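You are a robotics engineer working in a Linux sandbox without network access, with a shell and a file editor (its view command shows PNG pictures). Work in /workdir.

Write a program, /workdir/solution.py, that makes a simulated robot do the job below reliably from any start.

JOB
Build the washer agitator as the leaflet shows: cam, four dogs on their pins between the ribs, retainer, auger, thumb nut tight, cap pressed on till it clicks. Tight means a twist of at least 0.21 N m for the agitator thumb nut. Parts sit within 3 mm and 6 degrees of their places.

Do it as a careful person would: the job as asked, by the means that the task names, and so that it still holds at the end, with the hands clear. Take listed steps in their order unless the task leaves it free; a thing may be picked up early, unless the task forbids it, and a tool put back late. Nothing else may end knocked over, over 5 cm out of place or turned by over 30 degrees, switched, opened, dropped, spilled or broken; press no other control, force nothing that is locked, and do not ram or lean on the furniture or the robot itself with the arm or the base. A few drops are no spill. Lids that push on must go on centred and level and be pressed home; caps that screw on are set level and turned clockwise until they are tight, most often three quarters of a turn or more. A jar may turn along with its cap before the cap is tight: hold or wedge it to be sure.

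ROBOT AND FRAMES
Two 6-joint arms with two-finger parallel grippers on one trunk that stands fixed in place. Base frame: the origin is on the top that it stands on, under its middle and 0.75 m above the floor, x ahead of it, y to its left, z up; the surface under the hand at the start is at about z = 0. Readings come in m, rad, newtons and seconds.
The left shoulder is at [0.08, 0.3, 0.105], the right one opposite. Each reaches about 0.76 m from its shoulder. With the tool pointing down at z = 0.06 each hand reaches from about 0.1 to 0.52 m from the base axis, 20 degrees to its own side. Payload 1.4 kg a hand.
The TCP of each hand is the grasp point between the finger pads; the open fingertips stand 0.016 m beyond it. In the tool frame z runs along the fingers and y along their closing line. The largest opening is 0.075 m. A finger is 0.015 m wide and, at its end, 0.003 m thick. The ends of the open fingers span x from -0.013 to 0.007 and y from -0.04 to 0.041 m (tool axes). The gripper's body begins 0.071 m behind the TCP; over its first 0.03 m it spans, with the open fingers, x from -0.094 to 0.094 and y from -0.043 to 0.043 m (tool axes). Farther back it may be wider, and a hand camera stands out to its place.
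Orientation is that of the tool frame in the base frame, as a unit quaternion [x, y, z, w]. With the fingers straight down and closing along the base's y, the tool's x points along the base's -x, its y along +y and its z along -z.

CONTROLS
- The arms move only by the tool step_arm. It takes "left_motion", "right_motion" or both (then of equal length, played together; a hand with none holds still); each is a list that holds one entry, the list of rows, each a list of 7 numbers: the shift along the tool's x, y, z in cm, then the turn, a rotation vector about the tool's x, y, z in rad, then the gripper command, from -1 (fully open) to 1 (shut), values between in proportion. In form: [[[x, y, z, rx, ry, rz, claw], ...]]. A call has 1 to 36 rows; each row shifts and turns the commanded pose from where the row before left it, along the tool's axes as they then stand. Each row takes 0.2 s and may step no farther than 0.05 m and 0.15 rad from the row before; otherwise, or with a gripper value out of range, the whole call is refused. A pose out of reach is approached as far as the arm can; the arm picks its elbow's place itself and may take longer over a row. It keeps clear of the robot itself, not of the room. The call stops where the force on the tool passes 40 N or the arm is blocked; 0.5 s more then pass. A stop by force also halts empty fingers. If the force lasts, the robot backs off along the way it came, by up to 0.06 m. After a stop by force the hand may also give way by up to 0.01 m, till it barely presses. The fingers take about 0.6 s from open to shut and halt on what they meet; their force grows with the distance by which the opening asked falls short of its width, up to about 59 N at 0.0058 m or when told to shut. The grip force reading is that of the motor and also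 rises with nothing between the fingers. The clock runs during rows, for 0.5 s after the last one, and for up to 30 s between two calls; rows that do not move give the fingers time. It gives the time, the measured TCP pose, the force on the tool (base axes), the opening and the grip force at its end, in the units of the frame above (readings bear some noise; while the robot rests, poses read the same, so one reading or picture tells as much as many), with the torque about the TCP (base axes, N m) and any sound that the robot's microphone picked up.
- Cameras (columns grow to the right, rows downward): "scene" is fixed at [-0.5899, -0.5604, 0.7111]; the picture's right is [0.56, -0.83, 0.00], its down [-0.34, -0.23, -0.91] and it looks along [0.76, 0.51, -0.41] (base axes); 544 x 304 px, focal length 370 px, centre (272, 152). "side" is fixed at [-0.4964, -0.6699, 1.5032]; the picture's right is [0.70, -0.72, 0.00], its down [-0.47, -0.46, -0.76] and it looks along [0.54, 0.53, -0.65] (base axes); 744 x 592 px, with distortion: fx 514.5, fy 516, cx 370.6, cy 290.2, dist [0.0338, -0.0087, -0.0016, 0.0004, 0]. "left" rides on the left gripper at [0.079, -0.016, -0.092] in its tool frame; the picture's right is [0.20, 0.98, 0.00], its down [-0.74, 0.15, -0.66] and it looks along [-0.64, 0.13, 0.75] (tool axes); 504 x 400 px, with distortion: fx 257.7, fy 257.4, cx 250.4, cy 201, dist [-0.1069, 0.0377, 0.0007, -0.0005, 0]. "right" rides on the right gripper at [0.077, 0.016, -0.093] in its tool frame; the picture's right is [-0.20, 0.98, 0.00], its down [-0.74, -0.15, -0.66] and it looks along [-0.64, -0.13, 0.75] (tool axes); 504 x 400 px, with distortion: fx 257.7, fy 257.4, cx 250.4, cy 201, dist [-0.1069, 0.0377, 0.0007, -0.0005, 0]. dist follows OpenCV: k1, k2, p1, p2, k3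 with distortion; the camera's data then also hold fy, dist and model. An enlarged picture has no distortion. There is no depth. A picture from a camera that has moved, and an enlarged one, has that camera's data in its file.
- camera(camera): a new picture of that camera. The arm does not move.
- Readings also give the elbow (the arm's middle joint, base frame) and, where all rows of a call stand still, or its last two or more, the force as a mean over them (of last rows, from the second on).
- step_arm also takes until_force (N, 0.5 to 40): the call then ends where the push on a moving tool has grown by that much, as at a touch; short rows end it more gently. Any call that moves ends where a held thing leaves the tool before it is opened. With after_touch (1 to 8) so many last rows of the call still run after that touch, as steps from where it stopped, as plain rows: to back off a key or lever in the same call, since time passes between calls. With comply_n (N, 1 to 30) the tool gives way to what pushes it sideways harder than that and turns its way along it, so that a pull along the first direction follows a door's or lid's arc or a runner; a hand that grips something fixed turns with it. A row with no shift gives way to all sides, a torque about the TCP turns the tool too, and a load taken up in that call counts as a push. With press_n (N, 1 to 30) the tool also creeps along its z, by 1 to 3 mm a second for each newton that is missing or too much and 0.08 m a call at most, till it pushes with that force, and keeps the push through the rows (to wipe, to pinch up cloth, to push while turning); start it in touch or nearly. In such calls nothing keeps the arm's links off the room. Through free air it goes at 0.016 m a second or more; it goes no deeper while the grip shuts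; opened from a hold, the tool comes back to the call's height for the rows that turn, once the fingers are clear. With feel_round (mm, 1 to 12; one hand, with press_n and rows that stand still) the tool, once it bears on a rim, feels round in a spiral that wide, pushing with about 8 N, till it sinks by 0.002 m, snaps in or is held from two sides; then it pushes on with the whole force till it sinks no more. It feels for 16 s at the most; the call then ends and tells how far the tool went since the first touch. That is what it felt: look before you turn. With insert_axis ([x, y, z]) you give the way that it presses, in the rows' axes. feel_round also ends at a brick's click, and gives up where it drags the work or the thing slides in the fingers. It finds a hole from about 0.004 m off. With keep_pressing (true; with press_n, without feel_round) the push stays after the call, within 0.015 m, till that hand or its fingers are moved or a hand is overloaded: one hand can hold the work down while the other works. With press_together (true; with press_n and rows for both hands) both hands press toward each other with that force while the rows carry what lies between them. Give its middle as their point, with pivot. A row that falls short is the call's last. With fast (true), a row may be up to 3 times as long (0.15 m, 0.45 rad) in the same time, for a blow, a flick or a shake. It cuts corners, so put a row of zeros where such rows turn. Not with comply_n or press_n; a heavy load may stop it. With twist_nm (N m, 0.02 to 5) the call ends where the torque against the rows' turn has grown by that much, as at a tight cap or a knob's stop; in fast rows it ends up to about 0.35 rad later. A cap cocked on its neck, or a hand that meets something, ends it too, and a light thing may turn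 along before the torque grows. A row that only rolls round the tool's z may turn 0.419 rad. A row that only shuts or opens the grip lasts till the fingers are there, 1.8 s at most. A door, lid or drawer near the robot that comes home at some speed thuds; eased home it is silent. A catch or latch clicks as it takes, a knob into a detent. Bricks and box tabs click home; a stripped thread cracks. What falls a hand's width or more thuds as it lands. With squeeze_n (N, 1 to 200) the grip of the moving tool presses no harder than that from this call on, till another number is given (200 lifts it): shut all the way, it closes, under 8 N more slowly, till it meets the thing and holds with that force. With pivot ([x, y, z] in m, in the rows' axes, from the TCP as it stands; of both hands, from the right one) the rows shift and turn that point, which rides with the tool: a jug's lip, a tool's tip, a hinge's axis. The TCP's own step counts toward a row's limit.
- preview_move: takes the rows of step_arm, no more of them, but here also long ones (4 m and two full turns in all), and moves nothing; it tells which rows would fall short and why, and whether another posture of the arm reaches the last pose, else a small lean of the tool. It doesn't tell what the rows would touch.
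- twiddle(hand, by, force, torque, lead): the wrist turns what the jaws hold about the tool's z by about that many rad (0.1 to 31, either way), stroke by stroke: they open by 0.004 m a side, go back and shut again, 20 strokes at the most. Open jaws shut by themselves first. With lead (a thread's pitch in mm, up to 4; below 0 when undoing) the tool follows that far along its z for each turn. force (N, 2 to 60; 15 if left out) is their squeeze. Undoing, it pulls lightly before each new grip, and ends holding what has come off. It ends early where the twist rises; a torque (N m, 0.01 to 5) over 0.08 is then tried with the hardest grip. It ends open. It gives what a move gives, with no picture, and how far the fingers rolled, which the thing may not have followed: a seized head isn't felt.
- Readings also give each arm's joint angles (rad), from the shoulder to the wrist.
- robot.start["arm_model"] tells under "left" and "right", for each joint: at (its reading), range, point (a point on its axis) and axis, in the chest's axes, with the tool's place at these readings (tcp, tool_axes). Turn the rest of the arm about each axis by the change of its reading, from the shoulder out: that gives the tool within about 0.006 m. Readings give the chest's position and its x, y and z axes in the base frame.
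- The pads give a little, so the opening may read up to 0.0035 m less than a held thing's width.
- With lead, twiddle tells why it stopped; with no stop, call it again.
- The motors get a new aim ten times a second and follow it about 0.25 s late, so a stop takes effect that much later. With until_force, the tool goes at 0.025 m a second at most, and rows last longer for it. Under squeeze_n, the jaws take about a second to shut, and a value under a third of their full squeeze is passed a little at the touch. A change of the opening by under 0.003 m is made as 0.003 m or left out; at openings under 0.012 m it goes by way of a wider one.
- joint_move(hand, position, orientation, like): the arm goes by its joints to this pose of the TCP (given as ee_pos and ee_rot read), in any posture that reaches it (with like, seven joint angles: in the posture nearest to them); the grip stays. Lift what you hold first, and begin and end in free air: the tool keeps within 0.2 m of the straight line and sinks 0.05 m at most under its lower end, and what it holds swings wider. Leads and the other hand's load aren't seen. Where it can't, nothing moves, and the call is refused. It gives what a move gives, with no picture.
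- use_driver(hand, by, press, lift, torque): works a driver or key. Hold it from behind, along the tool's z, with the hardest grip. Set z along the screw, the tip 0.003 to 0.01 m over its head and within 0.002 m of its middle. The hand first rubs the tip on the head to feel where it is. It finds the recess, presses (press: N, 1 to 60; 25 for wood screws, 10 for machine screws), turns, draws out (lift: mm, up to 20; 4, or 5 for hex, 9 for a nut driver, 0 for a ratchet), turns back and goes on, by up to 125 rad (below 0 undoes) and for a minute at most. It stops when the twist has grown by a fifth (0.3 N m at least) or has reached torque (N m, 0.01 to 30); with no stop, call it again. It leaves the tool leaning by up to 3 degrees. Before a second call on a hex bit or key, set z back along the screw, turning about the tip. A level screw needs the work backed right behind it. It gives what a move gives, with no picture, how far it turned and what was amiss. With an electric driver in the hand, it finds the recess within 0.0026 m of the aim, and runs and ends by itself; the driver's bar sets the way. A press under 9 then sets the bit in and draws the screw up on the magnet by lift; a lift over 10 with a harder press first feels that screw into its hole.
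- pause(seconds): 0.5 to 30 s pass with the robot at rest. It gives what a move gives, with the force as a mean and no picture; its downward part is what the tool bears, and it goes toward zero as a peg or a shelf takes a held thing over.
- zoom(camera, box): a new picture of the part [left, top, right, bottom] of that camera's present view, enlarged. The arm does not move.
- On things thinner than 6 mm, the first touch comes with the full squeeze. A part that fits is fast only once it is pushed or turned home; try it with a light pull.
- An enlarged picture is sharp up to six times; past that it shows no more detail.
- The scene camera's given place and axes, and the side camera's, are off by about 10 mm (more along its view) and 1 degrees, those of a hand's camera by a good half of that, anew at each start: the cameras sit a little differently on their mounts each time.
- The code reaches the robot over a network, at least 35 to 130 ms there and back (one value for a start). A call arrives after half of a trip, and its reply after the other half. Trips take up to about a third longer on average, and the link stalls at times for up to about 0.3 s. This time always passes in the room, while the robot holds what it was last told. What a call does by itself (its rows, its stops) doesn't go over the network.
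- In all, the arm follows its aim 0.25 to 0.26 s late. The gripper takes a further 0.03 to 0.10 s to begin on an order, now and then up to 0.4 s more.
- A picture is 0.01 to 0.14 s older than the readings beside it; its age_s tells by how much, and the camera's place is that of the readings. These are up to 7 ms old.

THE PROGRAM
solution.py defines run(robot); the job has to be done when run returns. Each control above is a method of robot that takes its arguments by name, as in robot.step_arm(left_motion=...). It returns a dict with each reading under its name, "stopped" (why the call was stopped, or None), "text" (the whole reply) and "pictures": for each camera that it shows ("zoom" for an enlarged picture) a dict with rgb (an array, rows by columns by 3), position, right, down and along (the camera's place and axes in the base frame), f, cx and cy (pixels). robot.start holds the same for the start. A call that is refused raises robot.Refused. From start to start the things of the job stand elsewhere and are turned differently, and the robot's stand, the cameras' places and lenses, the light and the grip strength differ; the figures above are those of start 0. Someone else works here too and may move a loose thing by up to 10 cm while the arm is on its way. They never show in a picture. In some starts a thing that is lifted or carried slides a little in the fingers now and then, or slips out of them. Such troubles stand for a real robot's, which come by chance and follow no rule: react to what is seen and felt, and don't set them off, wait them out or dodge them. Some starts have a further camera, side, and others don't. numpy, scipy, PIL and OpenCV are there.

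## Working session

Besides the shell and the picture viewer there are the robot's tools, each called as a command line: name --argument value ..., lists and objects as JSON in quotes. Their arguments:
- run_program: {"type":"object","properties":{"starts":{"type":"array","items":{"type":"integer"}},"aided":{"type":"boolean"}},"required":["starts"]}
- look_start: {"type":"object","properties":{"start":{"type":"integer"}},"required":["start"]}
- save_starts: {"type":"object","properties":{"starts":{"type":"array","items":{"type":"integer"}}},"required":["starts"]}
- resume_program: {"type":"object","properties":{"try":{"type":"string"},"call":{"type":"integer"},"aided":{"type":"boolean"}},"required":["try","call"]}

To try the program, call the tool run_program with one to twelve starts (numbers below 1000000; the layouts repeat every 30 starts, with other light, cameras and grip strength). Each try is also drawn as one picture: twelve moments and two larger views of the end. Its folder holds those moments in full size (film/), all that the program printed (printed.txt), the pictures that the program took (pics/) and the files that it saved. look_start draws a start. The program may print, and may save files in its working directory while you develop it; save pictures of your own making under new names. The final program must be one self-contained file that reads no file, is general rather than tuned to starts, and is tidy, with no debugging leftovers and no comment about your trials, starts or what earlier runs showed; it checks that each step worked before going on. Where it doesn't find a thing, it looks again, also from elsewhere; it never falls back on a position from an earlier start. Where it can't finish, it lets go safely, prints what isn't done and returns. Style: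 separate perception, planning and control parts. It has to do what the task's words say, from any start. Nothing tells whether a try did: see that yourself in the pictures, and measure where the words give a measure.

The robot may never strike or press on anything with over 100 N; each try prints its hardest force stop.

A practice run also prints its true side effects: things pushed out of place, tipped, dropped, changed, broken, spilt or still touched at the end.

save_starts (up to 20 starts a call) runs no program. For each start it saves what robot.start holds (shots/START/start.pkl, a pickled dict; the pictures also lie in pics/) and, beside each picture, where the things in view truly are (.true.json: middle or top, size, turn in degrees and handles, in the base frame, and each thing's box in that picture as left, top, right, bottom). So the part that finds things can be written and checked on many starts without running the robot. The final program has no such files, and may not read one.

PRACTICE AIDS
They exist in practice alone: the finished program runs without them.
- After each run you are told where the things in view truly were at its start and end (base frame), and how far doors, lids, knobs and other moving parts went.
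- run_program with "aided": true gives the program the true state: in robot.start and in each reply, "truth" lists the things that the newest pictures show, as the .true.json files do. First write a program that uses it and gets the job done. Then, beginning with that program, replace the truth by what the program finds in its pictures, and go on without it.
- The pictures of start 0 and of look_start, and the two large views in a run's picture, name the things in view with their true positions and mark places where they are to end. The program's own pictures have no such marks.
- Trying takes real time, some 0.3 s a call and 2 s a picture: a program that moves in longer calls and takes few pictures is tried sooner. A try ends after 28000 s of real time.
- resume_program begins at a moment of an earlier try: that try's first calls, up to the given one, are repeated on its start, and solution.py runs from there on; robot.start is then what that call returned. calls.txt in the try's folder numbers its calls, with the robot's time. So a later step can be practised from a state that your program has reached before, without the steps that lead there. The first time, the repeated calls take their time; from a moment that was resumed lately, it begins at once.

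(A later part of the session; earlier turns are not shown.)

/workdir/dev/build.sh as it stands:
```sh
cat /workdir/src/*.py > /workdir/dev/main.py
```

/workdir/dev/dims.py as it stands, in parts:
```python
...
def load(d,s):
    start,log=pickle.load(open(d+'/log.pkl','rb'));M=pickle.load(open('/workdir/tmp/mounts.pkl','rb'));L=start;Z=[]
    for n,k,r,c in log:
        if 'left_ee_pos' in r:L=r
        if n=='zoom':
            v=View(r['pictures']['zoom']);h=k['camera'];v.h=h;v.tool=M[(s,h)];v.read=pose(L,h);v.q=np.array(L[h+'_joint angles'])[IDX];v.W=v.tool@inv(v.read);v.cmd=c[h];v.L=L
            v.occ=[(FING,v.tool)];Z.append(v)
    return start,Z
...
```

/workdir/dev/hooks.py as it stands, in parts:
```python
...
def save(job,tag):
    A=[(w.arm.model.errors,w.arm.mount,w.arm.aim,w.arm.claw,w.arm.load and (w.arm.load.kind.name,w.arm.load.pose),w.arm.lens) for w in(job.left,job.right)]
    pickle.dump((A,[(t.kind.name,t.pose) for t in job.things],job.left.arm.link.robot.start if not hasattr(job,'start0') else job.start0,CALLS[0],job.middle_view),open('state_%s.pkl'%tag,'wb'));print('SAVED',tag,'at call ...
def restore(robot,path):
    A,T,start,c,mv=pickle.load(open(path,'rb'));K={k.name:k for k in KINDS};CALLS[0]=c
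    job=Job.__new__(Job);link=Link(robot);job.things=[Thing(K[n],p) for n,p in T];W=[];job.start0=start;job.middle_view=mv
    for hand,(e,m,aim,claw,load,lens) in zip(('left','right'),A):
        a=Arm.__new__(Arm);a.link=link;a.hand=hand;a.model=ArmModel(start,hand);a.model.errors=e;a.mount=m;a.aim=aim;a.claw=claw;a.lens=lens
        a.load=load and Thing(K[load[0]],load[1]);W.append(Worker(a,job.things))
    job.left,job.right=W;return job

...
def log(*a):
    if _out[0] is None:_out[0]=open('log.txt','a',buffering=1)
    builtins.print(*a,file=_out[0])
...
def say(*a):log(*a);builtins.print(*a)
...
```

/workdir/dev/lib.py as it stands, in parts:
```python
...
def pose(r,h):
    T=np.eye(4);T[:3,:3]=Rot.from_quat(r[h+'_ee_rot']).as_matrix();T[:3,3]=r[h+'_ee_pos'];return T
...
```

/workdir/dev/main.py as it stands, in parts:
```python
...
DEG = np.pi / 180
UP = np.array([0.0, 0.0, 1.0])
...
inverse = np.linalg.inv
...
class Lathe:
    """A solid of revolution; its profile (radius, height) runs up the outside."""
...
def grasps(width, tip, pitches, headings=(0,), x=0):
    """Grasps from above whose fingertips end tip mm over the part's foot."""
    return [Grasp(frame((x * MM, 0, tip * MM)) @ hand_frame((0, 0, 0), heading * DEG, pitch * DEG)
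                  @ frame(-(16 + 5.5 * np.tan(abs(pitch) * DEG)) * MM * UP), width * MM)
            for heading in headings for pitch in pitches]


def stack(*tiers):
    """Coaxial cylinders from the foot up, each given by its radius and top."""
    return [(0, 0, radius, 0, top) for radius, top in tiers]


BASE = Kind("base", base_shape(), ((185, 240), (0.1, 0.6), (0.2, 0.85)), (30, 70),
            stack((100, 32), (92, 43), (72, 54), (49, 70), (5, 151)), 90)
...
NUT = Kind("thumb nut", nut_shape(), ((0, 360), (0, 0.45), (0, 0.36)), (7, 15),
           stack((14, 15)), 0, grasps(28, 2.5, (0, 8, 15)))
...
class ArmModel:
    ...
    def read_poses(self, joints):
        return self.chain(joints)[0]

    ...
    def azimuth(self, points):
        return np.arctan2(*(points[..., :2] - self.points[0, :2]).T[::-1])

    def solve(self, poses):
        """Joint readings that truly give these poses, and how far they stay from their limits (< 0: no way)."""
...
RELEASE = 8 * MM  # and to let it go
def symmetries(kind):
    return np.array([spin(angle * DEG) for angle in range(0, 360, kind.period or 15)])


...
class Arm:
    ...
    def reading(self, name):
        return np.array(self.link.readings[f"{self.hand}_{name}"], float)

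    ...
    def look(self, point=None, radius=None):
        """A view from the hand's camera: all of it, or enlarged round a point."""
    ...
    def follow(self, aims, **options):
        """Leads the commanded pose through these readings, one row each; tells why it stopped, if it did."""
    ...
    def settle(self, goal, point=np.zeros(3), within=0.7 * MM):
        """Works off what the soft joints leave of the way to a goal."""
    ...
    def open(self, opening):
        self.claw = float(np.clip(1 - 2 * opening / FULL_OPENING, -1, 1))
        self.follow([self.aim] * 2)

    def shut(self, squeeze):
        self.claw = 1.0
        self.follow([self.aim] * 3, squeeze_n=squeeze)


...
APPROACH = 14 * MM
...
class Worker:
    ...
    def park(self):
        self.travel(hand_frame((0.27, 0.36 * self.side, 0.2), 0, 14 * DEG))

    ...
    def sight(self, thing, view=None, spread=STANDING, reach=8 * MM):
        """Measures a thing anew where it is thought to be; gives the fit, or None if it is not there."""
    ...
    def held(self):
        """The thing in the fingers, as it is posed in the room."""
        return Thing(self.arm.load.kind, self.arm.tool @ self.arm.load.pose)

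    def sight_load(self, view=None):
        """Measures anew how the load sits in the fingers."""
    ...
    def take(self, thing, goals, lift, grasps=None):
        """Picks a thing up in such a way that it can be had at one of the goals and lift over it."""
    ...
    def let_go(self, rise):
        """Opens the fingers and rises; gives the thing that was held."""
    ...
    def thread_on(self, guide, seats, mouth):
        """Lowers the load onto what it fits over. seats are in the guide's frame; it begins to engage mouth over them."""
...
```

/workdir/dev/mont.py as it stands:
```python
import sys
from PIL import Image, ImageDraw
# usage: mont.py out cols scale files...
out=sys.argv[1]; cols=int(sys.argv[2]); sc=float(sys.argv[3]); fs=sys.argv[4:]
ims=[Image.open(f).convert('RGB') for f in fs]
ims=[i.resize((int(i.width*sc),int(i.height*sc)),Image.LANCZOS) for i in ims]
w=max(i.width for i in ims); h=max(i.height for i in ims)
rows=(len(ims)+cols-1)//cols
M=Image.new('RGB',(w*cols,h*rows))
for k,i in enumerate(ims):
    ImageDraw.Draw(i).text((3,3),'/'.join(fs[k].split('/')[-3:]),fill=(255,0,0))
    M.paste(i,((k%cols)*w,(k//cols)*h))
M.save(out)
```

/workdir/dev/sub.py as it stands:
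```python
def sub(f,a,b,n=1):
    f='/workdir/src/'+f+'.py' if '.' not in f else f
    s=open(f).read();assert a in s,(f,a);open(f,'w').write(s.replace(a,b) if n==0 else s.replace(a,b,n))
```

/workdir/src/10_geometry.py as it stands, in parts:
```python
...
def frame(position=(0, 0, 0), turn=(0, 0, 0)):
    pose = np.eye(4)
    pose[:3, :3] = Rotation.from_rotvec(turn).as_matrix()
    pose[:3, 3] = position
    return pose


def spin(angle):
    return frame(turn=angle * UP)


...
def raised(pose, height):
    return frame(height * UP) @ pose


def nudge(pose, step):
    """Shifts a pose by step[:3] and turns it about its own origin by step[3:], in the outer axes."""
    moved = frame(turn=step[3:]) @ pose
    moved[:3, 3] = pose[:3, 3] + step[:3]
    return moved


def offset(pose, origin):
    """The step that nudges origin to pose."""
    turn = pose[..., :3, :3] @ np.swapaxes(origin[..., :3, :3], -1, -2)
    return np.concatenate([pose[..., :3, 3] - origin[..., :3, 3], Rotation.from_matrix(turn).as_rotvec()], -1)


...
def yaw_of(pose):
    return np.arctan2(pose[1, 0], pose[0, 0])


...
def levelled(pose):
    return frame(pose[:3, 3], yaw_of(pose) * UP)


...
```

```bash
cd /workdir/dev && python3 - <<'EOF'
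from sub import sub
f='20_shapes'
sub(f,'''Lathe([(0, 11.2), (100, 11.2), (100, 14.7), (49, 30.7), (49, 56), (45.1, 56), (45.1, 68), (43.1, 70),
                     (5, 70), (5, 109.2), (3.75, 110.2), (3.75, 148.7), (2.5, 150), (0, 150)])]''','''Lathe([(0, 13.2), (100, 13.2), (100, 16.7), (49, 32.7), (49, 58), (45.1, 58), (45.1, 70), (43.1, 72),
                     (5, 72), (5, 111.2), (3.75, 112.2), (3.75, 150), (2.5, 151.3), (0, 151.3)])]''')
sub(f,'[(95.2, 14.7), (95.2, 29), (72, 45), (48, 53), (48, 28.7)]','[(95.2, 16.7), (95.2, 31), (72, 47), (48, 55), (48, 30.7)]')
sub('25_kinds','stack((100, 32), (92, 43), (72, 54), (49, 70), (5, 151))','stack((100, 34), (92, 45), (72, 56), (49, 72), (5, 151))')
sub('25_kinds','(30, 70),\n','(30, 72),\n')
sub('25_kinds','grasps(28, 2.5, (0, 8, 15))','grasps(28, 3.5, (12, 17))')
EOF
cd .. && sh dev/build.sh && cat > solution.py <<'EOF'
import sys; sys.path.insert(0,'/workdir/dev')
from hooks import *
def run(robot):
    job=restore(robot,'/workdir/runs/017_start0/state_augerdown.pkl');R=job.right;L=job.left;arm=R.arm;get=lambda k:[t for t in job.things if t.kind is k]
    base=get(BASE)[0];base.pose=raised(base.pose,-.002)
    auger=R.let_go(.035);L.park();R.sight(auger);R.sight(base)
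    az=arm.model.azimuth(base.pose[:3,3])
    seats=frame((0,0,.142))@symmetries(NUT);mouth=.009
    R.take(get(NUT)[0],levelled(base.pose)@seats,mouth+APPROACH);save(job,'nutheld')
    g=inverse(arm.load.pose);h=yaw_of(g)+np.pi
    seat=inverse(levelled(base.pose))@frame(base.pose[:3,3]+.142*UP,(az-h+50*DEG)*UP)
    say('height',R.thread_on(base,seat[None],mouth));R.sight(auger);R.sight_load();save(job,'nutdown')
EOF
```

```text
(no output)
```

resume_program --try "017_start0" --call 604

```text
start 0: the program ran to its end; ended at 811 s after 33 calls; force stops 0; side effects: ag nut is still touched; picture: runs/018_start0/film.png
truly, at the start (base frame, m): agitator base middle [0.231, -0.101, 0.076], turned 102.0 degrees; agitator cam middle [0.269, 0.341, 0.026], turned -83.0 degrees; agitator dog middle [0.362, 0.372, 0.015], turned 7.0 degrees; agitator dog middle [0.369, 0.321, 0.015], turned 7.0 degrees; agitator dog middle [0.375, 0.269, 0.015], turned 7.0 degrees; agitator dog middle [0.382, 0.207, 0.015], turned -155.0 degrees; dog retainer middle [0.283, 0.225, 0.017], turned -83.0 degrees; agitator auger middle [0.341, -0.356, 0.05], turned -100.0 degrees; agitator thumb nut middle [0.294, -0.453, 0.016], turned 180.0 degrees; agitator cap middle [0.364, -0.474, 0.024], turned -100.0 degrees; dog parts board middle [0.32, 0.288, 0.006], turned -83.0 degrees; spray bottle middle [0.544, -0.332, 0.135], turned 21.0 degrees; spray bottle trigger middle [0.51, -0.345, 0.225], turned to -0.0 degrees (shut 0.0, open 20.0); auger parts board middle [0.334, -0.395, 0.006], turned -100.0 degrees; dish sponge middle [0.619, 0.249, 0.016]; carrot top middle [0.605, -0.475, 0.012], turned -154.0 degrees
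truly, at the end (base frame, m): agitator base middle [0.231, -0.101, 0.076], turned 102.0 degrees; agitator cam middle [0.232, -0.101, 0.09], turned -122.0 degrees; dog retainer middle [0.232, -0.101, 0.102], turned -113.0 degrees; agitator auger middle [0.231, -0.1, 0.1], turned -78.0 degrees; agitator thumb nut middle [0.231, -0.101, 0.157], turned 55.0 degrees; agitator cap middle [0.364, -0.474, 0.024], turned -100.0 degrees; dog parts board middle [0.32, 0.288, 0.006], turned -83.0 degrees; auger parts board middle [0.334, -0.395, 0.006], turned -100.0 degrees; washing machine agitator leaflet middle [0.588, -0.043, 0.133], turned -86.0 degrees; spray bottle trigger middle [0.51, -0.345, 0.225], turned to -0.0 degrees (shut 0.0, open 20.0); spray bottle middle [0.544, -0.332, 0.135], turned 21.0 degrees; dish sponge middle [0.619, 0.249, 0.016]
truly, parts that move: spray bottle trigger turns from 0 (shut) to 20 (open) degrees: -0 at the start, -0 to -0 on the way, -0 at the end
height 0.007993887324891896
```

```bash
cd /workdir && cut -c1-140 runs/018_start0/log.txt; python3 dev/mont.py tmp/a.png 3 1 runs/018_start0/fits/{001,002,003,004,007,008,009,010}.jpg
```

```text
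  #1 c608 auger 0.65 (235.0 -96.7 56.0 y-76.5 t0.1) d [-0.3 -1.  -0.3] [0.1 0.1 0.4] 0.2s
  #2 c609 base 0.49 (233.6 -98.9 -1.5 y14.3 t0.1) d [-0.6 -2.7  0.8] [0.  0.1 1.1] 0.2s
  #3 c613 thumb nut 0.71 (296.8 -449.6 8.9 y-134.8 t0.5) d [2.4 1.3 0.3] [-0.1  0.5  0.1] 0.7s
   c619 shut 27.2 mm 22 N
  #4 c621 thumb nut 0.83 (0.6 0.2 22.5 y179.6 t164.0) d [0.2 0.2 2.4] [ 0.3 -0.7 -0.5] 0.4s
SAVED nutheld at call 621
  #5 c626 thumb nut 0.77 (0.1 0.1 23.0 y179.5 t164.0) d [-0.5 -0.1  0.5] [ 0.1 -0.  -0.1] 0.1s
  #6 c626 base 0.54 (234.0 -96.9 -1.7 y16.0 t0.2) d [ 0.3  2.  -0.3] [0.1 0.1 1.7] 0.1s
  #7 c630 thumb nut 0.81 (-0.1 0.1 23.4 y179.6 t163.9) d [-0.2 -0.   0.3] [-0.1  0.1  0.2] 0.1s
  #8 c630 base 0.48 (233.2 -96.4 -1.9 y15.8 t0.2) d [-0.8  0.5 -0.2] [ 0.2  0.  -0.2] 0.1s
   c632 lower [-0.8 -0.3 -9.4  6.6 -4.6 -0.8] lag [4.7 0.  0.1] F [ 1.8 -0.1  2.3]
   c633 lower [-0.6  2.4 -8.3  2.4  8.6  4. ] lag [ 4.7 -2.6  1.5] F [2.1 0.6 3. ]
   c634 lower [-0.4  2.2 -8.2  2.4  8.6  4. ] lag [ 4.7 -3.6  3.9] F [3.2 0.8 4.8]
   c635 lower [-0.4  2.1 -8.  -2.6 15.1  5. ] lag [ 4.7 -4.7  6.2] F [ 1.2 -2.1  1.9]
height 0.007993887324891896
  #9 c636 auger 0.64 (232.9 -95.4 55.5 y-80.3 t0.4) d [-2.1  1.3 -0.5] [ 0.4  0.2 -3.8] 0.3s
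  #10 c637 thumb nut 0.83 (0.7 0.4 22.3 y-179.6 t164.7) d [ 0.8  0.3 -1. ] [-0.6 -0.8  0.9] 0.4s
SAVED nutdown at call 637
```

View /workdir/tmp/a.png

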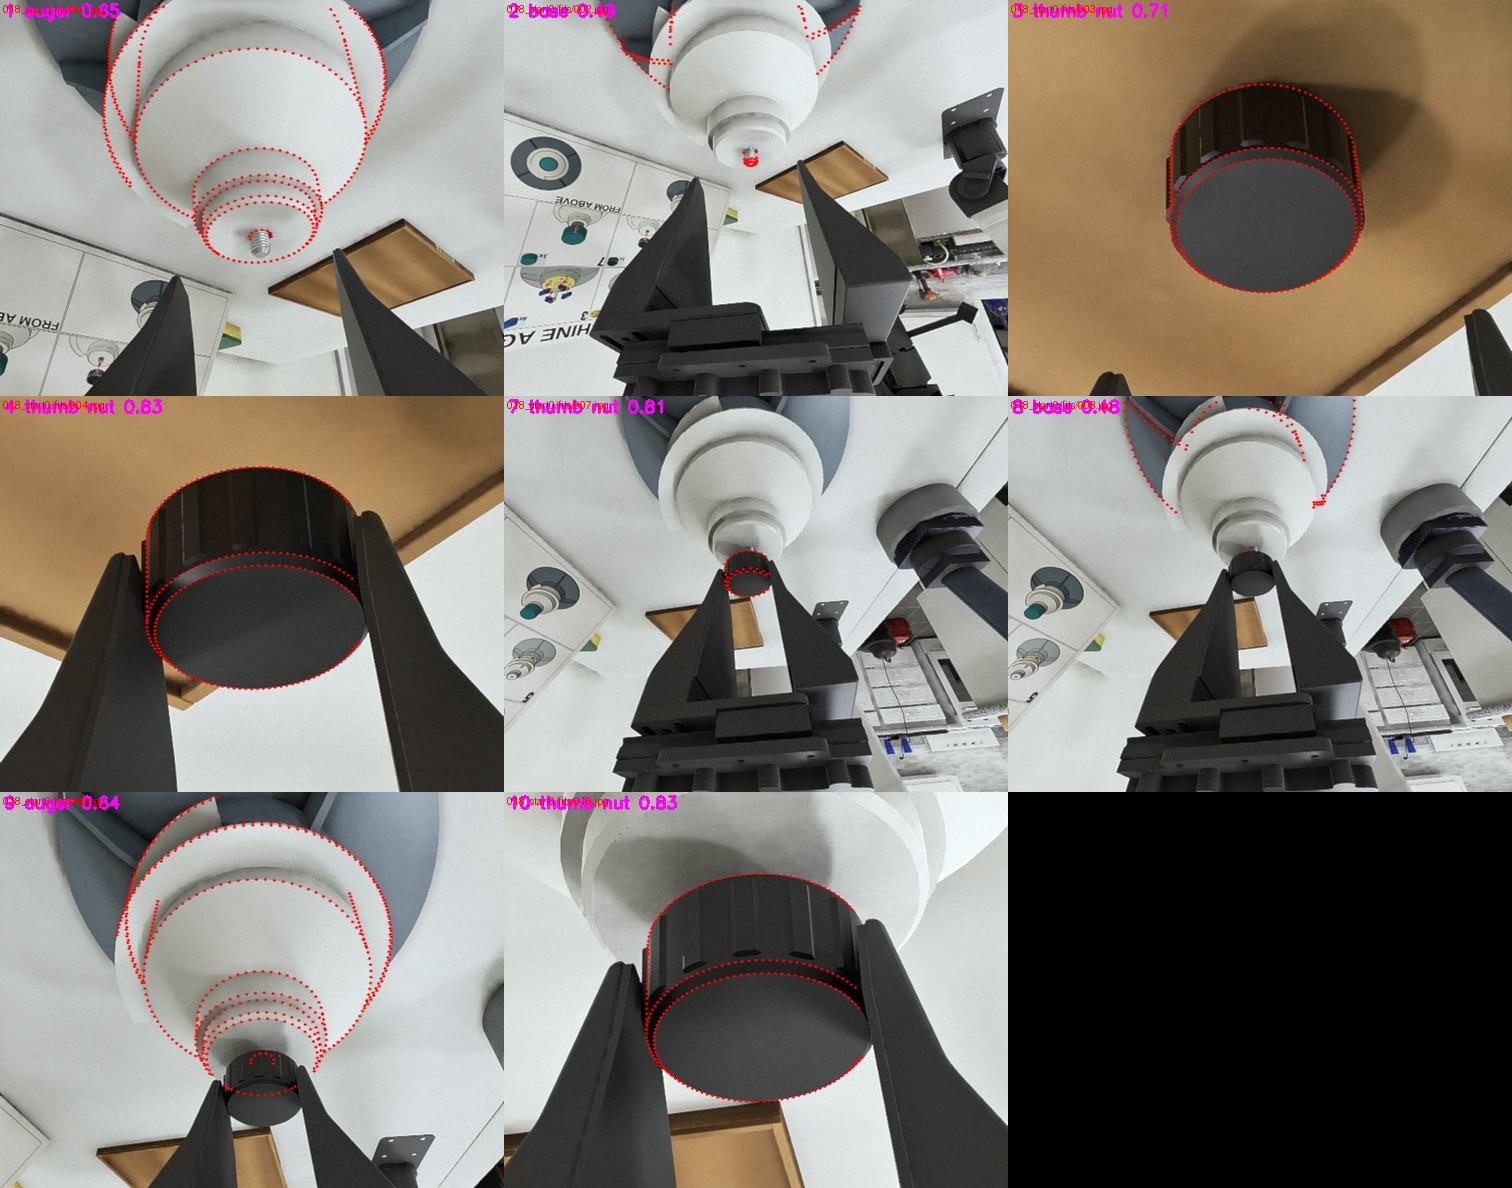

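```bash
cd /workdir && cat > solution.py <<'EOF'
import sys; sys.path.insert(0,'/workdir/dev')
from hooks import *
def run(robot):
    job=restore(robot,'/workdir/runs/018_start0/state_nutdown.pkl');R=job.right;arm=R.arm;get=lambda k:[t for t in job.things if t.kind is k]
    pt=arm.load.pose[:3,3];nut=levelled(R.held().pose);g=inverse(arm.load.pose);z0=nut[2,3]
    tool=lambda a,z:raised(nut,z)@spin(-a*DEG)@g
    rp=lambda T:arm.model.read_poses(arm.model.solve(T[None])[0])[0]
    def step(a0,a1,z,fb=.5,n=2):
        miss=arm.miss(tool(a0,z),pt);lag=offset(arm.aim,rp(tool(a0,z)))+miss*(fb,fb,0,.2,.2,0);lag[2]=zl[0]
        return arm.follow([nudge(rp(tool(a,z)),lag) for a in np.linspace(a0,a1,n+1)[1:]])
    def rep(tag,a,z):
        m=arm.miss(tool(a,z),pt);log(tag,a,'z %.1f'%((R.held().pose[2,3]-z0)*1e3),'miss',m*1e3,'lag',offset(arm.read_pose,arm.aim)*1e3,'F',arm.reading('force'),'T',arm.reading('torque')*100)
    zl=[-.004];z=0
    for s in range(9):
        for a in range(0,120,15):
            zl[0]=-.004;step(a,a+15,z);z=R.held().pose[2,3]-z0;rep('s%d'%s,a+15,z)
            if abs(arm.reading('torque')[2])>.25:save(job,'nutrise');arm.look(R.held().pose[:3,3],.04);return
        zl[0]=0;step(120,120,z,0,1);arm.open(.028+RELEASE);rep('open',120,z)
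        if s in(0,3):arm.look(R.held().pose[:3,3],.04)
        step(120,0,z,0,16);rep('back',0,z);arm.settle(tool(0,z),pt);arm.shut(25);rep('shut',0,z);save(job,'nut%d'%s)
EOF
```

```text
(no output)
```

resume_program --try "018_start0" --call 637

```text
start 0: the program ran to its end; ended at 979 s after 150 calls; force stops 0; side effects: ag nut is still touched; picture: runs/019_start0/film.png
truly, at the start (base frame, m): agitator base middle [0.231, -0.101, 0.076], turned 102.0 degrees; agitator cam middle [0.269, 0.341, 0.026], turned -83.0 degrees; agitator dog middle [0.362, 0.372, 0.015], turned 7.0 degrees; agitator dog middle [0.369, 0.321, 0.015], turned 7.0 degrees; agitator dog middle [0.375, 0.269, 0.015], turned 7.0 degrees; agitator dog middle [0.382, 0.207, 0.015], turned -155.0 degrees; dog retainer middle [0.283, 0.225, 0.017], turned -83.0 degrees; agitator auger middle [0.341, -0.356, 0.05], turned -100.0 degrees; agitator thumb nut middle [0.294, -0.453, 0.016], turned 180.0 degrees; agitator cap middle [0.364, -0.474, 0.024], turned -100.0 degrees; dog parts board middle [0.32, 0.288, 0.006], turned -83.0 degrees; spray bottle middle [0.544, -0.332, 0.135], turned 21.0 degrees; spray bottle trigger middle [0.51, -0.345, 0.225], turned to -0.0 degrees (shut 0.0, open 20.0); auger parts board middle [0.334, -0.395, 0.006], turned -100.0 degrees; dish sponge middle [0.619, 0.249, 0.016]; carrot top middle [0.605, -0.475, 0.012], turned -154.0 degrees
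truly, at the end (base frame, m): agitator base middle [0.231, -0.101, 0.076], turned 102.0 degrees; agitator auger middle [0.231, -0.1, 0.1], turned -78.0 degrees; agitator thumb nut middle [0.231, -0.101, 0.153], turned 60.0 degrees; agitator cap middle [0.364, -0.474, 0.024], turned -100.0 degrees; dog parts board middle [0.32, 0.288, 0.006], turned -83.0 degrees; auger parts board middle [0.334, -0.395, 0.006], turned -100.0 degrees; washing machine agitator leaflet middle [0.588, -0.043, 0.133], turned -86.0 degrees; spray bottle trigger middle [0.51, -0.345, 0.225], turned to -0.0 degrees (shut 0.0, open 20.0); spray bottle middle [0.544, -0.332, 0.135], turned 21.0 degrees; dish sponge middle [0.619, 0.249, 0.016]
truly, parts that move: spray bottle trigger turns from 0 (shut) to 20 (open) degrees: -0 at the start, -0 to -0 on the way, -0 at the end
```

```bash
cd /workdir && grep -v SAVED runs/019_start0/log.txt | tr -s ' ' | cut -c1-150 | awk 'NR<=26 || NR>=70'; grep -c . runs/019_start0/log.txt;  grep '^shut' runs/019_start0/log.txt | cut -c1-20
```

```text
s0 15 z -0.1 miss [ 0.6 0.2 0. -8.2 -3.1 -10.9] lag [ 4.4 -4.4 3.8 -14.4 -12.7 0.3] F [2.6 0.6 4.5] T [ 0. 21. 6.]
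s0 30 z 0.1 miss [ 1.3 -0.1 0. -9.1 -8.2 -12.8] lag [ 3.6 -4.3 4.1 -11.9 -7. 2.1] F [1.6 0.9 4. ] T [-7. -4. 7.]
s0 45 z -0.1 miss [ 1.4 -0.3 0. -5.7 -12.7 -11.5] lag [ 2.9 -4. 3.7 -13.5 -0.9 1. ] F [1.4 0.7 3.8] T [-9. -3. 5.]
s0 60 z -0.1 miss [ 1.7 -0.4 0. -8.9 -9.6 -10.2] lag [ 1.9 -3.8 4. -9.1 -1.4 -0.4] F [ 0.3 -1.1 4.3] T [ 1. -3. 9.]
s0 75 z -0.2 miss [ 1.6 -0.8 0. -11.8 -5.5 -17.7] lag [ 1.1 -3.2 3.8 -4.4 -3.6 7. ] F [-0.8 -2.3 2.5] T [ 2. -2. 7.]
s0 90 z -0.6 miss [ 1.6 -1.1 0. -16.9 -9.2 -15.5] lag [ 0.3 -2.7 3.6 3. 1.3 4.7] F [-1.2 -2.7 0.9] T [-4. -4. 6.]
s0 105 z -0.6 miss [ 1.1 -1.5 0. -18.3 -4.9 -18.2] lag [-0. -1.8 3.9 7.8 -1.1 7.5] F [-1. -2.4 -0.4] T [-11. 2. 4.]
s0 120 z -0.5 miss [ 1. -2.1 0. -16.3 -10.9 -19.7] lag [-0.4 -0.4 4.1 9.4 5.9 8.9] F [ 1. -0.7 3.6] T [12. 2. 7.]
open 120 z -0.5 miss [ 1.1 -1.7 -0. -9.7 -18. -16.5] lag [-0.3 -0.6 0.1 6. 15.2 5.7] F [ 1. -0.1 -0.7] T [2. 5. 0.]
back 0 z -1.1 miss [-2.4 -1.7 0.6 6.6 5.9 -4.8] lag [ 2.7 -0.2 -0.5 -8.3 -5.5 -5.7] F [-4.8 -2.7 -3.6] T [-2. -9. -3.]
 c660 shut 26.7 mm 23 N
shut 0 z -1.0 miss [ 0. -0.4 0.5 -0. 0.1 1.5] lag [ 1.6 -0.6 -0.8 -7.8 1.2 -3.9] F [-0.4 -1.9 0.2] T [ 7. -1. 1.]
s1 15 z -1.1 miss [-0.1 -0.7 0. -6.8 -0.2 -1.9] lag [ 1.7 -0.2 3.3 -1.1 1.5 -0.6] F [1.7 1.2 4.5] T [-2. 10. 7.]
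s1 30 z -1.1 miss [-0.2 -0.7 0. -6.6 0.3 -4.3] lag [1.9 0.2 4. 0.1 1.1 1.8] F [ 0.3 -0.3 2.5] T [-5. 4. 9.]
s1 45 z -1.3 miss [ 0.2 -0.9 0. -5.6 3.1 -8. ] lag [ 1.5 0.7 3.7 0.4 -1.7 5.5] F [1.9 0.6 4.5] T [ 1. 16. 7.]
s1 60 z -1.4 miss [-0. -0.8 0. -7.7 3.9 -9.6] lag [ 1.6 1. 3.8 3.7 -3. 7.2] F [-1.2 -2. 1.8] T [ 1. -5. 9.]
s1 75 z -1.5 miss [ -0.4 -0.9 0. -11.7 6.7 -9.1] lag [ 2. 1.4 3.8 9.3 -6.7 6.6] F [-0.7 -1.6 0.3] T [-10. -9. 7.]
s1 90 z -1.4 miss [ 0. -1. 0. -11.1 3.6 -8.5] lag [ 1.8 2. 4. 11. -4.9 6. ] F [1.1 0.4 2.8] T [7. 3. 7.]
s1 105 z -1.4 miss [ -0.7 -0.8 0. -11.4 7. -7.2] lag [ 2.4 2.3 3.9 13.5 -9. 4.7] F [-1.9 -3.1 -0.1] T [-15. 3. 6.]
s1 120 z -1.5 miss [ -0.6 -0.9 0. -12.2 7. -13.3] lag [ 2.6 2.7 3.9 16.6 -10.3 10.8] F [-0.8 -0.9 0.8] T [-11. 4. 8.]
open 120 z -1.5 miss [ 0.9 1.7 -0.1 6.7 -8.1 -4.1] lag [1.5 0.6 0.1 0.1 3.2 1.7] F [-2.3 -1.8 -2.6] T [ 8. -1. 2.]
back 0 z -1.9 miss [ 0.5 2.3 0.4 14.3 0.8 7.3] lag [ 1.7 0.2 -0.3 -8.9 -4.3 -9.6] F [-3.2 -0.7 -3. ] T [ 2. -4. -5.]
 c674 shut 26.9 mm 23 N
shut 0 z -1.4 miss [-0.6 0.3 -0.1 1.8 -3.8 1. ] lag [ 2.6 -0.4 -0.3 -9.2 -0.5 -7.2] F [-1.1 -0.2 -0.1] T [-9. 0. -2.]
s2 15 z -1.7 miss [ 0.3 -0.6 0. -1.1 -5.7 -4. ] lag [ 2.1 0.3 3.8 -6.6 2.1 -2.2] F [ 0.8 -0.3 2.3] T [-5. 2. 3.]
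s2 30 z -1.6 miss [-0. -0.6 0. -0.1 -4.8 -6.2] lag [ 2.2 0.5 4.1 -7.4 2.3 -0. ] F [1.5 0. 3.2] T [-1. 19. 8.]
back 0 z -5.5 miss [ 1.6 2.8 0.3 15.6 2.7 4.7] lag [ 0.5 3. -0.2 -11.9 -5. -5.8] F [-3.4 -2.2 -3.5] T [ 7. -1. 0.]
 c740 shut 27.2 mm 22 N
shut 0 z -4.7 miss [-0.5 -0.3 -0.5 3.5 -4.5 -3.3] lag [ -0.2 2.1 0. -14.1 1.1 -1.6] F [-1.9 -1.4 -0.1] T [ 4. -16. -2.]
s6 15 z -4.8 miss [-0.6 -0.9 0. -5.4 -3.6 -8.1] lag [ 0.2 2.7 4.3 -5.9 1.1 3.1] F [1.3 2.7 4.8] T [-7. 10. 7.]
s6 30 z -4.9 miss [-0.2 -1.7 0. -7.2 -4.7 -9.4] lag [ 0.1 3.9 3.9 -3. 2.9 4.4] F [ 0.2 -0.5 0.5] T [ 6. 21. 11.]
s6 45 z -4.9 miss [-0.3 -1.4 0. -5.4 -6.1 -6.2] lag [ 0.3 4.5 3.9 -3.4 5.3 1.3] F [1.7 0.4 2.3] T [2. 4. 8.]
s6 60 z -5.0 miss [ -0.6 -1.3 0. -9.5 -7.4 -12.7] lag [0.9 5. 3.9 1.8 7.9 7.7] F [0.9 1.9 4.1] T [-8. 0. 5.]
s6 75 z -5.1 miss [ -0.9 -1.5 0. -15.8 5.8 -7.7] lag [ 1.1 5.7 3.8 10.1 -3.8 2.7] F [-0.6 -2.4 1.9] T [9. 5. 7.]
s6 90 z -5.0 miss [ -0.7 -1.2 0. -13. 5.4 -10.8] lag [ 1.4 6.1 3.9 10.4 -4.6 5.7] F [-1.6 -1.3 0.8] T [ 4. -2. 7.]
s6 105 z -5.2 miss [ -1.1 -1. 0. -13.2 7. -9.5] lag [ 2.2 6.5 3.8 13.1 -7.3 4.5] F [-2.1 -3.6 -0.1] T [21. -3. 9.]
s6 120 z -5.4 miss [ -0.8 -1. 0. -12.4 11. -7.5] lag [ 2.3 7.1 3.7 15. -12.7 2.6] F [-0.2 -1.5 0.4] T [-3. -1. 6.]
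open 120 z -5.1 miss [ 0.5 1.3 -0.3 -0.4 1.1 -1.5] lag [ 1.2 5.1 0.3 5.5 -5.1 -3.4] F [ 0. -1.6 -0.7] T [ 7. -4. 0.]
back 0 z -5.8 miss [ 0.4 3.6 0.5 16.6 5.2 -2.2] lag [ 1.3 3.1 -0.3 -11.4 -9.5 -2.5] F [-2.5 -1.1 -2.3] T [-2. -5. -7.]
 c754 shut 27.0 mm 23 N
shut 0 z -5.6 miss [-0.4 -0.4 0.2 7.5 -3.1 -0.3] lag [ 0.4 2.8 -0.8 -15.1 -1.8 -1.1] F [-0.3 -0.4 0.1] T [ 0. -2. 5.]
s7 15 z -5.7 miss [-0.5 -0.5 0. 4.6 -5.1 -9.6] lag [ 0.8 3.1 3.7 -13.6 0.9 8.1] F [1.4 0.8 3.5] T [-2. -1. 6.]
s7 30 z -5.8 miss [ 0. -1. 0. -2.1 -8.3 -9.6] lag [ 0.6 3.6 3.9 -7.9 5.1 8.1] F [1.5 2.3 4.5] T [-11. -10. 6.]
s7 45 z -5.8 miss [ 0.1 -1.2 0. -6.9 -6.5 -11. ] lag [ 0.5 4.2 3.9 -2.8 5. 9.4] F [-0.6 -2.4 1.3] T [3. 1. 6.]
s7 60 z -5.8 miss [-0.1 -1.3 0. -5.3 -4. -5.6] lag [ 0.6 4.9 3.9 -2.9 3.8 4.1] F [1. 1.1 3. ] T [-5. -5. 9.]
s7 75 z -6.0 miss [ -0.3 -1.2 0. -10.6 0.9 -7.3] lag [ 0.7 5.4 3.7 3.5 -0.3 5.8] F [1.3 0.8 3.8] T [-3. 0. 9.]
s7 90 z -6.2 miss [ -1.1 -1. 0. -13.7 7.4 -6.8] lag [ 1.5 5.8 3.7 8.7 -6.9 5.3] F [-1.5 -2.6 0.8] T [ 8. -9. 8.]
s7 105 z -6.1 miss [ -0.6 -1.1 0. -15.4 9.1 -7.8] lag [ 1.5 6.3 3.9 13.1 -10.1 6.3] F [-1.6 -1.9 1.4] T [-20. 9. 7.]
s7 120 z -6.3 miss [ -1. -1.3 0. -12.5 11.3 -5.2] lag [ 2.1 7.1 3.7 13.4 -14.2 3.8] F [-1.2 -2.9 0.1] T [14. -8. 11.]
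open 120 z -6.4 miss [ 1.3 1.7 0.1 6.2 -6.1 1.7] lag [ 0.2 4.6 -0. -2.9 0.8 -3.1] F [-1.3 -1.6 -1.5] T [ 8. -1. 1.]
back 0 z -6.7 miss [ 2.3 2.1 0.4 13.1 -3. 2.4] lag [ -0.9 4.3 -0.3 -11.1 -1.1 -3.8] F [ 0. -0.4 0.4] T [-8. -5. -5.]
 c770 shut 27.0 mm 22 N
shut 0 z -6.3 miss [-0.4 0.4 0. 0.5 -4.6 -4.8] lag [ -0.6 2.3 -0.8 -18.3 6.2 0.5] F [-0.2 -0.5 -0.1] T [ 0. -7. -1.]
s8 15 z -6.4 miss [ 0.4 -0.4 0. -4.1 -5.1 -8.3] lag [ -1.2 2.8 3.9 -13.8 7.6 3.9] F [2.8 0.2 6.9] T [-4. 5. 8.]
s8 30 z -6.5 miss [ 0.1 -0. 0. -8.8 -5.8 -9.6] lag [-1. 2.5 3.8 -8.3 9.4 5.3] F [1.7 0.9 6. ] T [0. 5. 7.]
s8 45 z -6.6 miss [ 0.3 -0.4 0. -8.2 -0.9 -5.9] lag [-1.3 2.9 3.8 -7.1 5.6 1.6] F [ 0.1 -2. 0.9] T [2. 9. 8.]
s8 60 z -6.6 miss [ 0.6 -0.7 0. -6.2 -0.1 -9.1] lag [-1.8 3.4 3.9 -7.4 5. 4.8] F [0.2 0.6 2.1] T [-4. 7. 6.]
s8 75 z -6.8 miss [ 0.2 -0.5 0. -10.3 3.3 -13.5] lag [-1.8 3.5 3.7 -2.1 1.7 9.2] F [-1.6 -1.8 0.2] T [-10. -7. 7.]
s8 90 z -6.8 miss [ 0.1 -0.9 0. -14.7 -0.7 -9.1] lag [-1.8 4. 3.9 4.3 5. 4.7] F [-1.1 -3.1 0.1] T [-8. 1. 8.]
s8 105 z -7.0 miss [ -0.2 -1. 0. -11.1 -1.2 -11.2] lag [-1.5 4.6 3.8 3.7 5.7 6.8] F [-3.4 -3.2 0.1] T [14. -3. 7.]
s8 120 z -7.1 miss [ 0. -1.3 0. -8.9 2.4 -12.7] lag [-1.7 5.5 3.9 3.7 2.3 8.3] F [-1.8 -1.8 -0.1] T [13. -8. 3.]
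open 120 z -7.0 miss [-0.2 -1. -0.1 -6.4 -2. -6.2] lag [-1.4 5.3 0.1 3. 6.2 1.8] F [-1.2 -1.9 -2.6] T [5. 3. 1.]
back 0 z -6.8 miss [-1.6 0.1 -0.3 9.2 8.3 1.2] lag [ -0.2 4.4 0.3 -11.3 -3.8 -5.4] F [-0.2 0.5 0.2] T [-7. -5. -6.]
 c787 shut 27.2 mm 22 N
shut 0 z -8.0 miss [-0.5 -0.5 1. -1.3 -1. -1.5] lag [ 1.7 6.4 0.3 -15.2 -3. -4.2] F [0.8 1.9 1.9] T [-12. -7. -2.]
117
shut 0 z -1.0 miss [
shut 0 z -1.4 miss [
shut 0 z -2.2 miss [
shut 0 z -3.6 miss [
shut 0 z -4.1 miss [
shut 0 z -4.7 miss [
shut 0 z -5.6 miss [
shut 0 z -6.3 miss [
shut 0 z -8.0 miss [
```

```bash
cd /workdir && grep SAVED runs/019_start0/log.txt | tail -1; cat > solution.py <<'EOF'
import sys; sys.path.insert(0,'/workdir/dev')
from hooks import *
def run(robot):
    job=restore(robot,'/workdir/runs/019_start0/state_nut8.pkl');R=job.right;arm=R.arm;get=lambda k:[t for t in job.things if t.kind is k]
    pt=arm.load.pose[:3,3];nut=levelled(R.held().pose);g=inverse(arm.load.pose);z0=nut[2,3];base=get(BASE)[0]
    tool=lambda a,z:raised(nut,z)@spin(-a*DEG)@g
    rp=lambda T:arm.model.read_poses(arm.model.solve(T[None])[0])[0]
    def step(a0,a1,z,n,dz=0,**k):
        return arm.follow([nudge(rp(tool(a,z)),lag+np.r_[0,0,dz,0,0,0]) for a in np.linspace(a0,a1,n+1)[1:]],**k)
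    def rep(tag):
        T=R.held().pose;d=offset(T,nut);log('c%d'%CALLS[0],tag,'a %.1f'%(-d[5]/DEG),d[:3]*1e3,'lag',offset(arm.read_pose,arm.aim)*1e3,'F',arm.reading('force'),'T',arm.reading('torque')*100,'op %.1f'%(arm.opening*1e3));return -d[5]/DEG
    arm.open(.028+RELEASE);z=.003;arm.settle(tool(0,z),pt);lag=offset(arm.aim,rp(tool(0,z)))
    for s in range(14):
        arm.shut(25);rep('shut');save(job,'nutb%d'%s)
        st=step(0,120,z,16,-.003,twist_nm=.15);a=rep('s%d %s'%(s,st))
        if st:break
        z-=.00125/3;arm.open(.028+RELEASE);step(120,0,z,16);rep('back');arm.settle(tool(0,z),pt)
    save(job,'nutsnug');log(arm.link.readings['text'])
    for rnd in range(2):
        for k in range(14):
            step(a,a+4,z,1,-.003);a+=4;rep('creep %.0f'%a)
            if a>125:break
        R.sight(base)
        step(rep('x'),rep('x'),z,1);arm.open(.028+RELEASE);step(a,0,z,16);arm.settle(tool(0,z),pt);arm.shut(59);a=0
EOF
```

```text
SAVED nut8 at call 787
```

resume_program --try "019_start0" --call 787

```text
start 0: the program ran to its end; ended at 1150 s after 118 calls; force stops 0; side effects: ag nut is still touched; picture: runs/020_start0/film.png
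truly, at the start (base frame, m): agitator base middle [0.231, -0.101, 0.076], turned 102.0 degrees; agitator cam middle [0.269, 0.341, 0.026], turned -83.0 degrees; agitator dog middle [0.362, 0.372, 0.015], turned 7.0 degrees; agitator dog middle [0.369, 0.321, 0.015], turned 7.0 degrees; agitator dog middle [0.375, 0.269, 0.015], turned 7.0 degrees; agitator dog middle [0.382, 0.207, 0.015], turned -155.0 degrees; dog retainer middle [0.283, 0.225, 0.017], turned -83.0 degrees; agitator auger middle [0.341, -0.356, 0.05], turned -100.0 degrees; agitator thumb nut middle [0.294, -0.453, 0.016], turned 180.0 degrees; agitator cap middle [0.364, -0.474, 0.024], turned -100.0 degrees; dog parts board middle [0.32, 0.288, 0.006], turned -83.0 degrees; spray bottle middle [0.544, -0.332, 0.135], turned 21.0 degrees; spray bottle trigger middle [0.51, -0.345, 0.225], turned to -0.0 degrees (shut 0.0, open 20.0); auger parts board middle [0.334, -0.395, 0.006], turned -100.0 degrees; dish sponge middle [0.619, 0.249, 0.016]; carrot top middle [0.605, -0.475, 0.012], turned -154.0 degrees
truly, at the end (base frame, m): agitator base middle [0.231, -0.101, 0.076], turned 102.0 degrees; agitator auger middle [0.231, -0.101, 0.1], turned -78.0 degrees; agitator thumb nut middle [0.231, -0.101, 0.15], turned 38.0 degrees; agitator cap middle [0.364, -0.474, 0.024], turned -100.0 degrees; dog parts board middle [0.32, 0.288, 0.006], turned -83.0 degrees; auger parts board middle [0.334, -0.395, 0.006], turned -100.0 degrees; washing machine agitator leaflet middle [0.588, -0.043, 0.133], turned -86.0 degrees; spray bottle trigger middle [0.51, -0.345, 0.225], turned to -0.0 degrees (shut 0.0, open 20.0); spray bottle middle [0.544, -0.332, 0.135], turned 21.0 degrees; dish sponge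 middle [0.619, 0.249, 0.016]
truly, parts that move: spray bottle trigger turns from 0 (shut) to 20 (open) degrees: -0 at the start, -0 to -0 on the way, -0 at the end
```

```bash
cd /workdir && grep -v 'SAVED nutb\| shut .* N\|^left\|^chest' runs/020_start0/log.txt | tr -s ' ' | cut -c1-170 | awk 'NR<=7 || NR>=20'
```

```text
c794 shut a 0.0 [-0.4 0.5 3.8] lag [ 0.3 4.5 1.5 -9.3 -3.4 -4.5] F [1. 0.1 1.2] T [1. 7. 0.] op 27.2
c795 s0 None a 119.4 [-0.2 1.1 3.1] lag [ 0.5 4.9 3.7 -0.2 -9.6 6.7] F [-0.1 -0.7 0.9] T [-4. 0. 6.] op 27.0
c797 back a -0.0 [-1.1 1. 2.2] lag [ -0.3 5.1 0.3 -12.4 -0.9 -4.1] F [-0.6 0.8 -0.6] T [ 3. -3. 0.] op 36.0
c800 shut a -0.2 [-0.4 1. 2.4] lag [ -0.8 6.3 -0. -11.6 -1.2 -2.8] F [-1.7 -0.9 0.4] T [ 1. -3. 1.] op 27.0
c801 s1 None a 119.5 [1. 0.7 1.9] lag [ 1.6 4.6 2.9 -4.5 -13. 4.3] F [ 0.6 -0.1 2. ] T [-2. 1. 1.] op 27.0
c803 back a 0.2 [-1.4 2. 2.1] lag [ -0.6 6.1 0.6 -12.1 -3.3 -7.2] F [-0.2 -0.6 -1.7] T [ 0. -3. -4.] op 36.0
c813 shut a -0.0 [-0.5 0.3 2.3] lag [ -2.3 6.4 0.6 -16.7 5.9 1.4] F [1.4 0.1 0.3] T [-4. 5. 1.] op 27.0
c842 s6 None a 119.6 [-0.3 1.3 0.4] lag [ 0.2 5.5 3.5 -16.9 -15.3 2.5] F [-1.8 -4. -0.6] T [9. 6. 2.] op 26.9
c844 back a 0.0 [-4.4 5.3 1.4] lag [ -3.6 9.4 2. -12.1 -3.7 -4.4] F [-3.1 -2.6 -4. ] T [-3. -5. -4.] op 35.8
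c848 shut a -0.3 [-0.1 0.5 -0.1] lag [ -2.4 11. 3.4 -14.3 -3.6 0.4] F [1.6 2.9 2.4] T [-9. 5. 2.] op 27.0
c849 s7 None a 119.3 [-0.1 1. -0.9] lag [ 0.4 5.3 2.6 -26. -17.6 7.8] F [ 0.2 -2.1 0.2] T [-26. 5. 6.] op 27.0
c851 back a 0.0 [-4.4 6. 1. ] lag [ -3.6 10.1 2. -10.5 -4.9 -4.6] F [-0.8 1.2 0.3] T [-6. -6. -4.] op 36.0
c856 shut a -0.0 [-0. -0.7 -1. ] lag [ -2.7 11.6 2.2 -13.8 -1.2 -4.2] F [ 0.6 1.3 -0.1] T [0. 3. 0.] op 27.3
c857 s8 None a 119.4 [-1.2 1.7 -1.3] lag [ -0.6 5.9 2.7 -23.2 -14. 6. ] F [-0.5 -3.1 -0.4] T [-7. 6. 6.] op 27.2
c859 back a -0.2 [-4.4 6.5 0.5] lag [ -3.6 10.7 1.9 -17.6 -4.7 -1.6] F [-1.4 -0.5 -1.9] T [-1. -5. -5.] op 36.3
c863 shut a -0.3 [ 0.2 0.3 -1.4] lag [ -2.5 12.8 2.6 -18.4 -5.5 0.9] F [1. 1.6 1.1] T [-9. -9. -4.] op 26.9
 c864 STOP stopped in row 3 (right hand): the torque grew by the amount asked; the commanded pose is now the measured one
 c864 TEXT stopped in row 3 (right hand): the torque grew by the amount asked; the commanded pose is now the measured one
c864 s9 stopped in row 3 (right hand): the torque grew by the amount asked; the commanded pose is now the measured one a 15.3 [-0.2 0.6 -1.3] lag [0. 0. 0. 0. 0. 0.] F [-
SAVED nutsnug at call 864
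time_s: 1111.2
right_ee_pos: [0.2348, -0.1056, 0.1637]
right_ee_rot: [-0.683, 0.722, 0.073, 0.088]
right_force: [-0.8, 0.3, -0.3]
right_torque: [-0.08, -0.11, -0.07]
right_opening: 0.0269
right_gripper_force: 23.2
right_joint angles: [0.859, -0.072, 0.0, 1.724, 1.299, 1.443, -0.644]
right_elbow: [0.0609, -0.299, 0.3679]
right joints allow a turn about the tool's z of: [2.967, -1.396]
stopped in row 3 (right hand): the torque grew by the amount asked; the commanded pose is now the measured one
c865 creep 19 a 16.9 [ 0.5 0.7 -1.4] lag [ 1.3 4.4 2.9 8.3 -16.4 38. ] F [1.3 4.2 3.1] T [-12. -7. 11.] op 26.9
c866 creep 23 a 19.7 [ 0.7 0.7 -1.4] lag [ 1.5 4.4 2.9 10.2 -14.5 58.1] F [1. 2.1 3.6] T [-10. 6. 33.] op 26.9
c867 creep 27 a 23.9 [ 0.9 1. -1.3] lag [ 1.8 4.6 3. 14.1 -11.3 54.2] F [3.9 1.7 2.9] T [-8. 7. 43.] op 27.0
c868 creep 31 a 27.7 [ 1.1 1.2 -1.3] lag [ 2. 4.7 2.9 19.3 -14.1 59. ] F [3. 1.1 3.9] T [-3. 5. 42.] op 27.0
c869 creep 35 a 31.9 [ 1.1 2.2 -1.3] lag [ 1.9 5.6 2.9 23.6 -14.4 54. ] F [ 0.7 0.9 -0.1] T [-6. -8. 44.] op 27.0
c870 creep 39 a 36.7 [ 1.5 3.1 -1.2] lag [ 2.3 6.4 2.9 26.3 -13.5 39.7] F [3.1 1.8 1.4] T [-4. 7. 24.] op 26.7
c871 creep 43 a 40.4 [ 2.2 4. -1. ] lag [ 3.1 7.2 3.1 28.6 -12.5 45.6] F [2. 0.1 2.3] T [ 3. 14. 30.] op 26.7
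c872 creep 47 a 44.2 [ 3.1 4.4 -1. ] lag [ 3.9 7.6 3.1 30. -17. 48.3] F [3.5 2. 4.4] T [ 1. 10. 38.] op 26.9
c873 creep 51 a 48.4 [ 2.6 4.1 -1. ] lag [ 3.4 7.3 3.1 28.2 -13.9 45.3] F [3.2 0.7 3.9] T [ 8. -7. 31.] op 27.2
c874 creep 55 a 52.7 [ 2.4 3.5 -1.2] lag [ 3.2 6.7 2.9 27.9 -12.6 41.3] F [1. 0.1 2. ] T [ 1. -9. 18.] op 27.2
c875 creep 59 a 56.9 [ 2.2 2.5 -1.3] lag [ 3. 5.7 2.8 27.3 -9.6 36.4] F [2.2 0. 1.3] T [-5. 1. 20.] op 27.2
c876 creep 63 a 61.6 [ 1.6 2.5 -1.2] lag [ 2.4 5.8 3. 25.3 -11.5 25.4] F [2.8 1.9 3.8] T [10. 6. 21.] op 27.0
c877 creep 67 a 64.8 [ 1.7 1.8 -1.5] lag [ 2.6 5.1 2.7 24.6 -7.8 39.3] F [ 0.1 0.1 -0.2] T [12. -8. 26.] op 26.7
c878 creep 71 a 68.8 [ 1.7 2.1 -1.4] lag [ 2.5 5.2 2.8 27.9 -9.3 37.9] F [ 0.5 -1.6 -0.5] T [17. 2. 26.] op 26.7
 #1 c879 base 0.51 (232.4 -99.0 -2.2 y14.6 t0.3) d [-0.8 -2.6 -0.3] [ 0.1 -0.3 -1.2] 0.2s
c879 x a 68.8 [ 1.7 2.1 -1.4] lag [ 2.5 5.2 2.8 27.9 -9.3 37.9] F [ 0.5 -1.6 -0.5] T [17. 2. 26.] op 26.7
c879 x a 68.8 [ 1.7 2.1 -1.4] lag [ 2.5 5.2 2.8 27.9 -9.3 37.9] F [ 0.5 -1.6 -0.5] T [17. 2. 26.] op 26.7
c885 creep 4 a 0.7 [ 0.2 -0.8 -1.3] lag [ 1.2 3.2 3. 5.1 -3.2 52.5] F [1.9 0.2 2.9] T [ 2. -13. 37.] op 26.7
c886 creep 8 a 4.2 [-0. -0.5 -1.5] lag [ 1. 3.3 2.8 7.5 -6.6 61.8] F [5.3 1.3 5. ] T [ 2. 35. 56.] op 26.7
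c887 creep 12 a 7.3 [ 0.1 -0.7 -1.5] lag [ 1.2 3.2 2.9 7.2 -8.1 77.2] F [ 0.9 -0.7 1. ] T [ 3. -19. 61.] op 26.7
c888 creep 16 a 11.0 [ 0.1 -0.7 -1.6] lag [ 1.2 3.2 2.8 7.1 -8.4 82.9] F [2.7 0.3 0.8] T [-1. 5. 66.] op 26.7
c889 creep 20 a 15.5 [ 0.3 0.2 -1.4] lag [ 1.3 4. 2.9 10.1 -9.7 74.2] F [2. 1.7 4.6] T [-6. 18. 51.] op 26.9
c890 creep 24 a 20.5 [ 0.5 1.2 -1.7] lag [ 1.5 4.9 2.6 11. -7.2 57.3] F [2.8 2.4 5.2] T [ 0. 17. 44.] op 26.7
c891 creep 28 a 24.5 [ 0.9 2.3 -1.4] lag [ 2. 5.8 2.9 15.5 -4.4 55.9] F [0.9 1.5 2.2] T [ -4. -10. 30.] op 26.6
c892 creep 32 a 28.7 [ 1.5 2.9 -1.1] lag [ 2.4 6.4 3.1 21.5 -10.8 53.4] F [3.8 3.1 2.9] T [ 1. 1. 38.] op 26.5
c893 creep 36 a 31.7 [ 1.6 3.9 -1.3] lag [ 2.6 7.4 2.9 21.9 -8.9 69.9] F [ 3.4 -0.6 1.3] T [ 6. 13. 57.] op 26.3
c894 creep 40 a 35.3 [ 2.3 4.2 -1.3] lag [ 3.3 7.6 2.9 18. -13.5 76.9] F [2.9 0.4 1.5] T [ 3. 6. 59.] op 26.5
c895 creep 44 a 39.4 [ 2.5 3.6 -1.3] lag [ 3.5 7.1 2.9 17.4 -13.2 75.2] F [2.8 0.8 2.9] T [ 1. 6. 53.] op 26.5
c896 creep 48 a 43.9 [ 2.4 3. -1.2] lag [ 3.3 6.4 3. 18.6 -14.3 66.5] F [ 2.5 -0.1 1.8] T [-3. 5. 47.] op 26.5
c897 creep 52 a 48.0 [ 3.1 3.3 -1.2] lag [ 4. 6.7 3. 19.3 -16.3 64.9] F [1.4 0.7 0.3] T [-5. -1. 55.] op 26.3
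c898 creep 56 a 51.1 [ 3.5 3.6 -1.2] lag [ 4.3 6.9 3. 18.8 -20.5 81.1] F [3. 0.9 1.3] T [-7. -7. 65.] op 26.5
 #2 c899 base 0.40 (234.0 -99.8 -2.0 y14.0 t0.2) d [ 1.7 -0.8 0.2] [ 0.2 -0.1 -0.7] 0.1s
c899 x a 51.1 [ 3.5 3.6 -1.2] lag [ 4.3 6.9 3. 18.8 -20.5 81.1] F [3. 0.9 1.3] T [-7. -7. 65.] op 26.5
c899 x a 51.1 [ 3.5 3.6 -1.2] lag [ 4.3 6.9 3. 18.8 -20.5 81.1] F [3. 0.9 1.3] T [-7. -7. 65.] op 26.5
```

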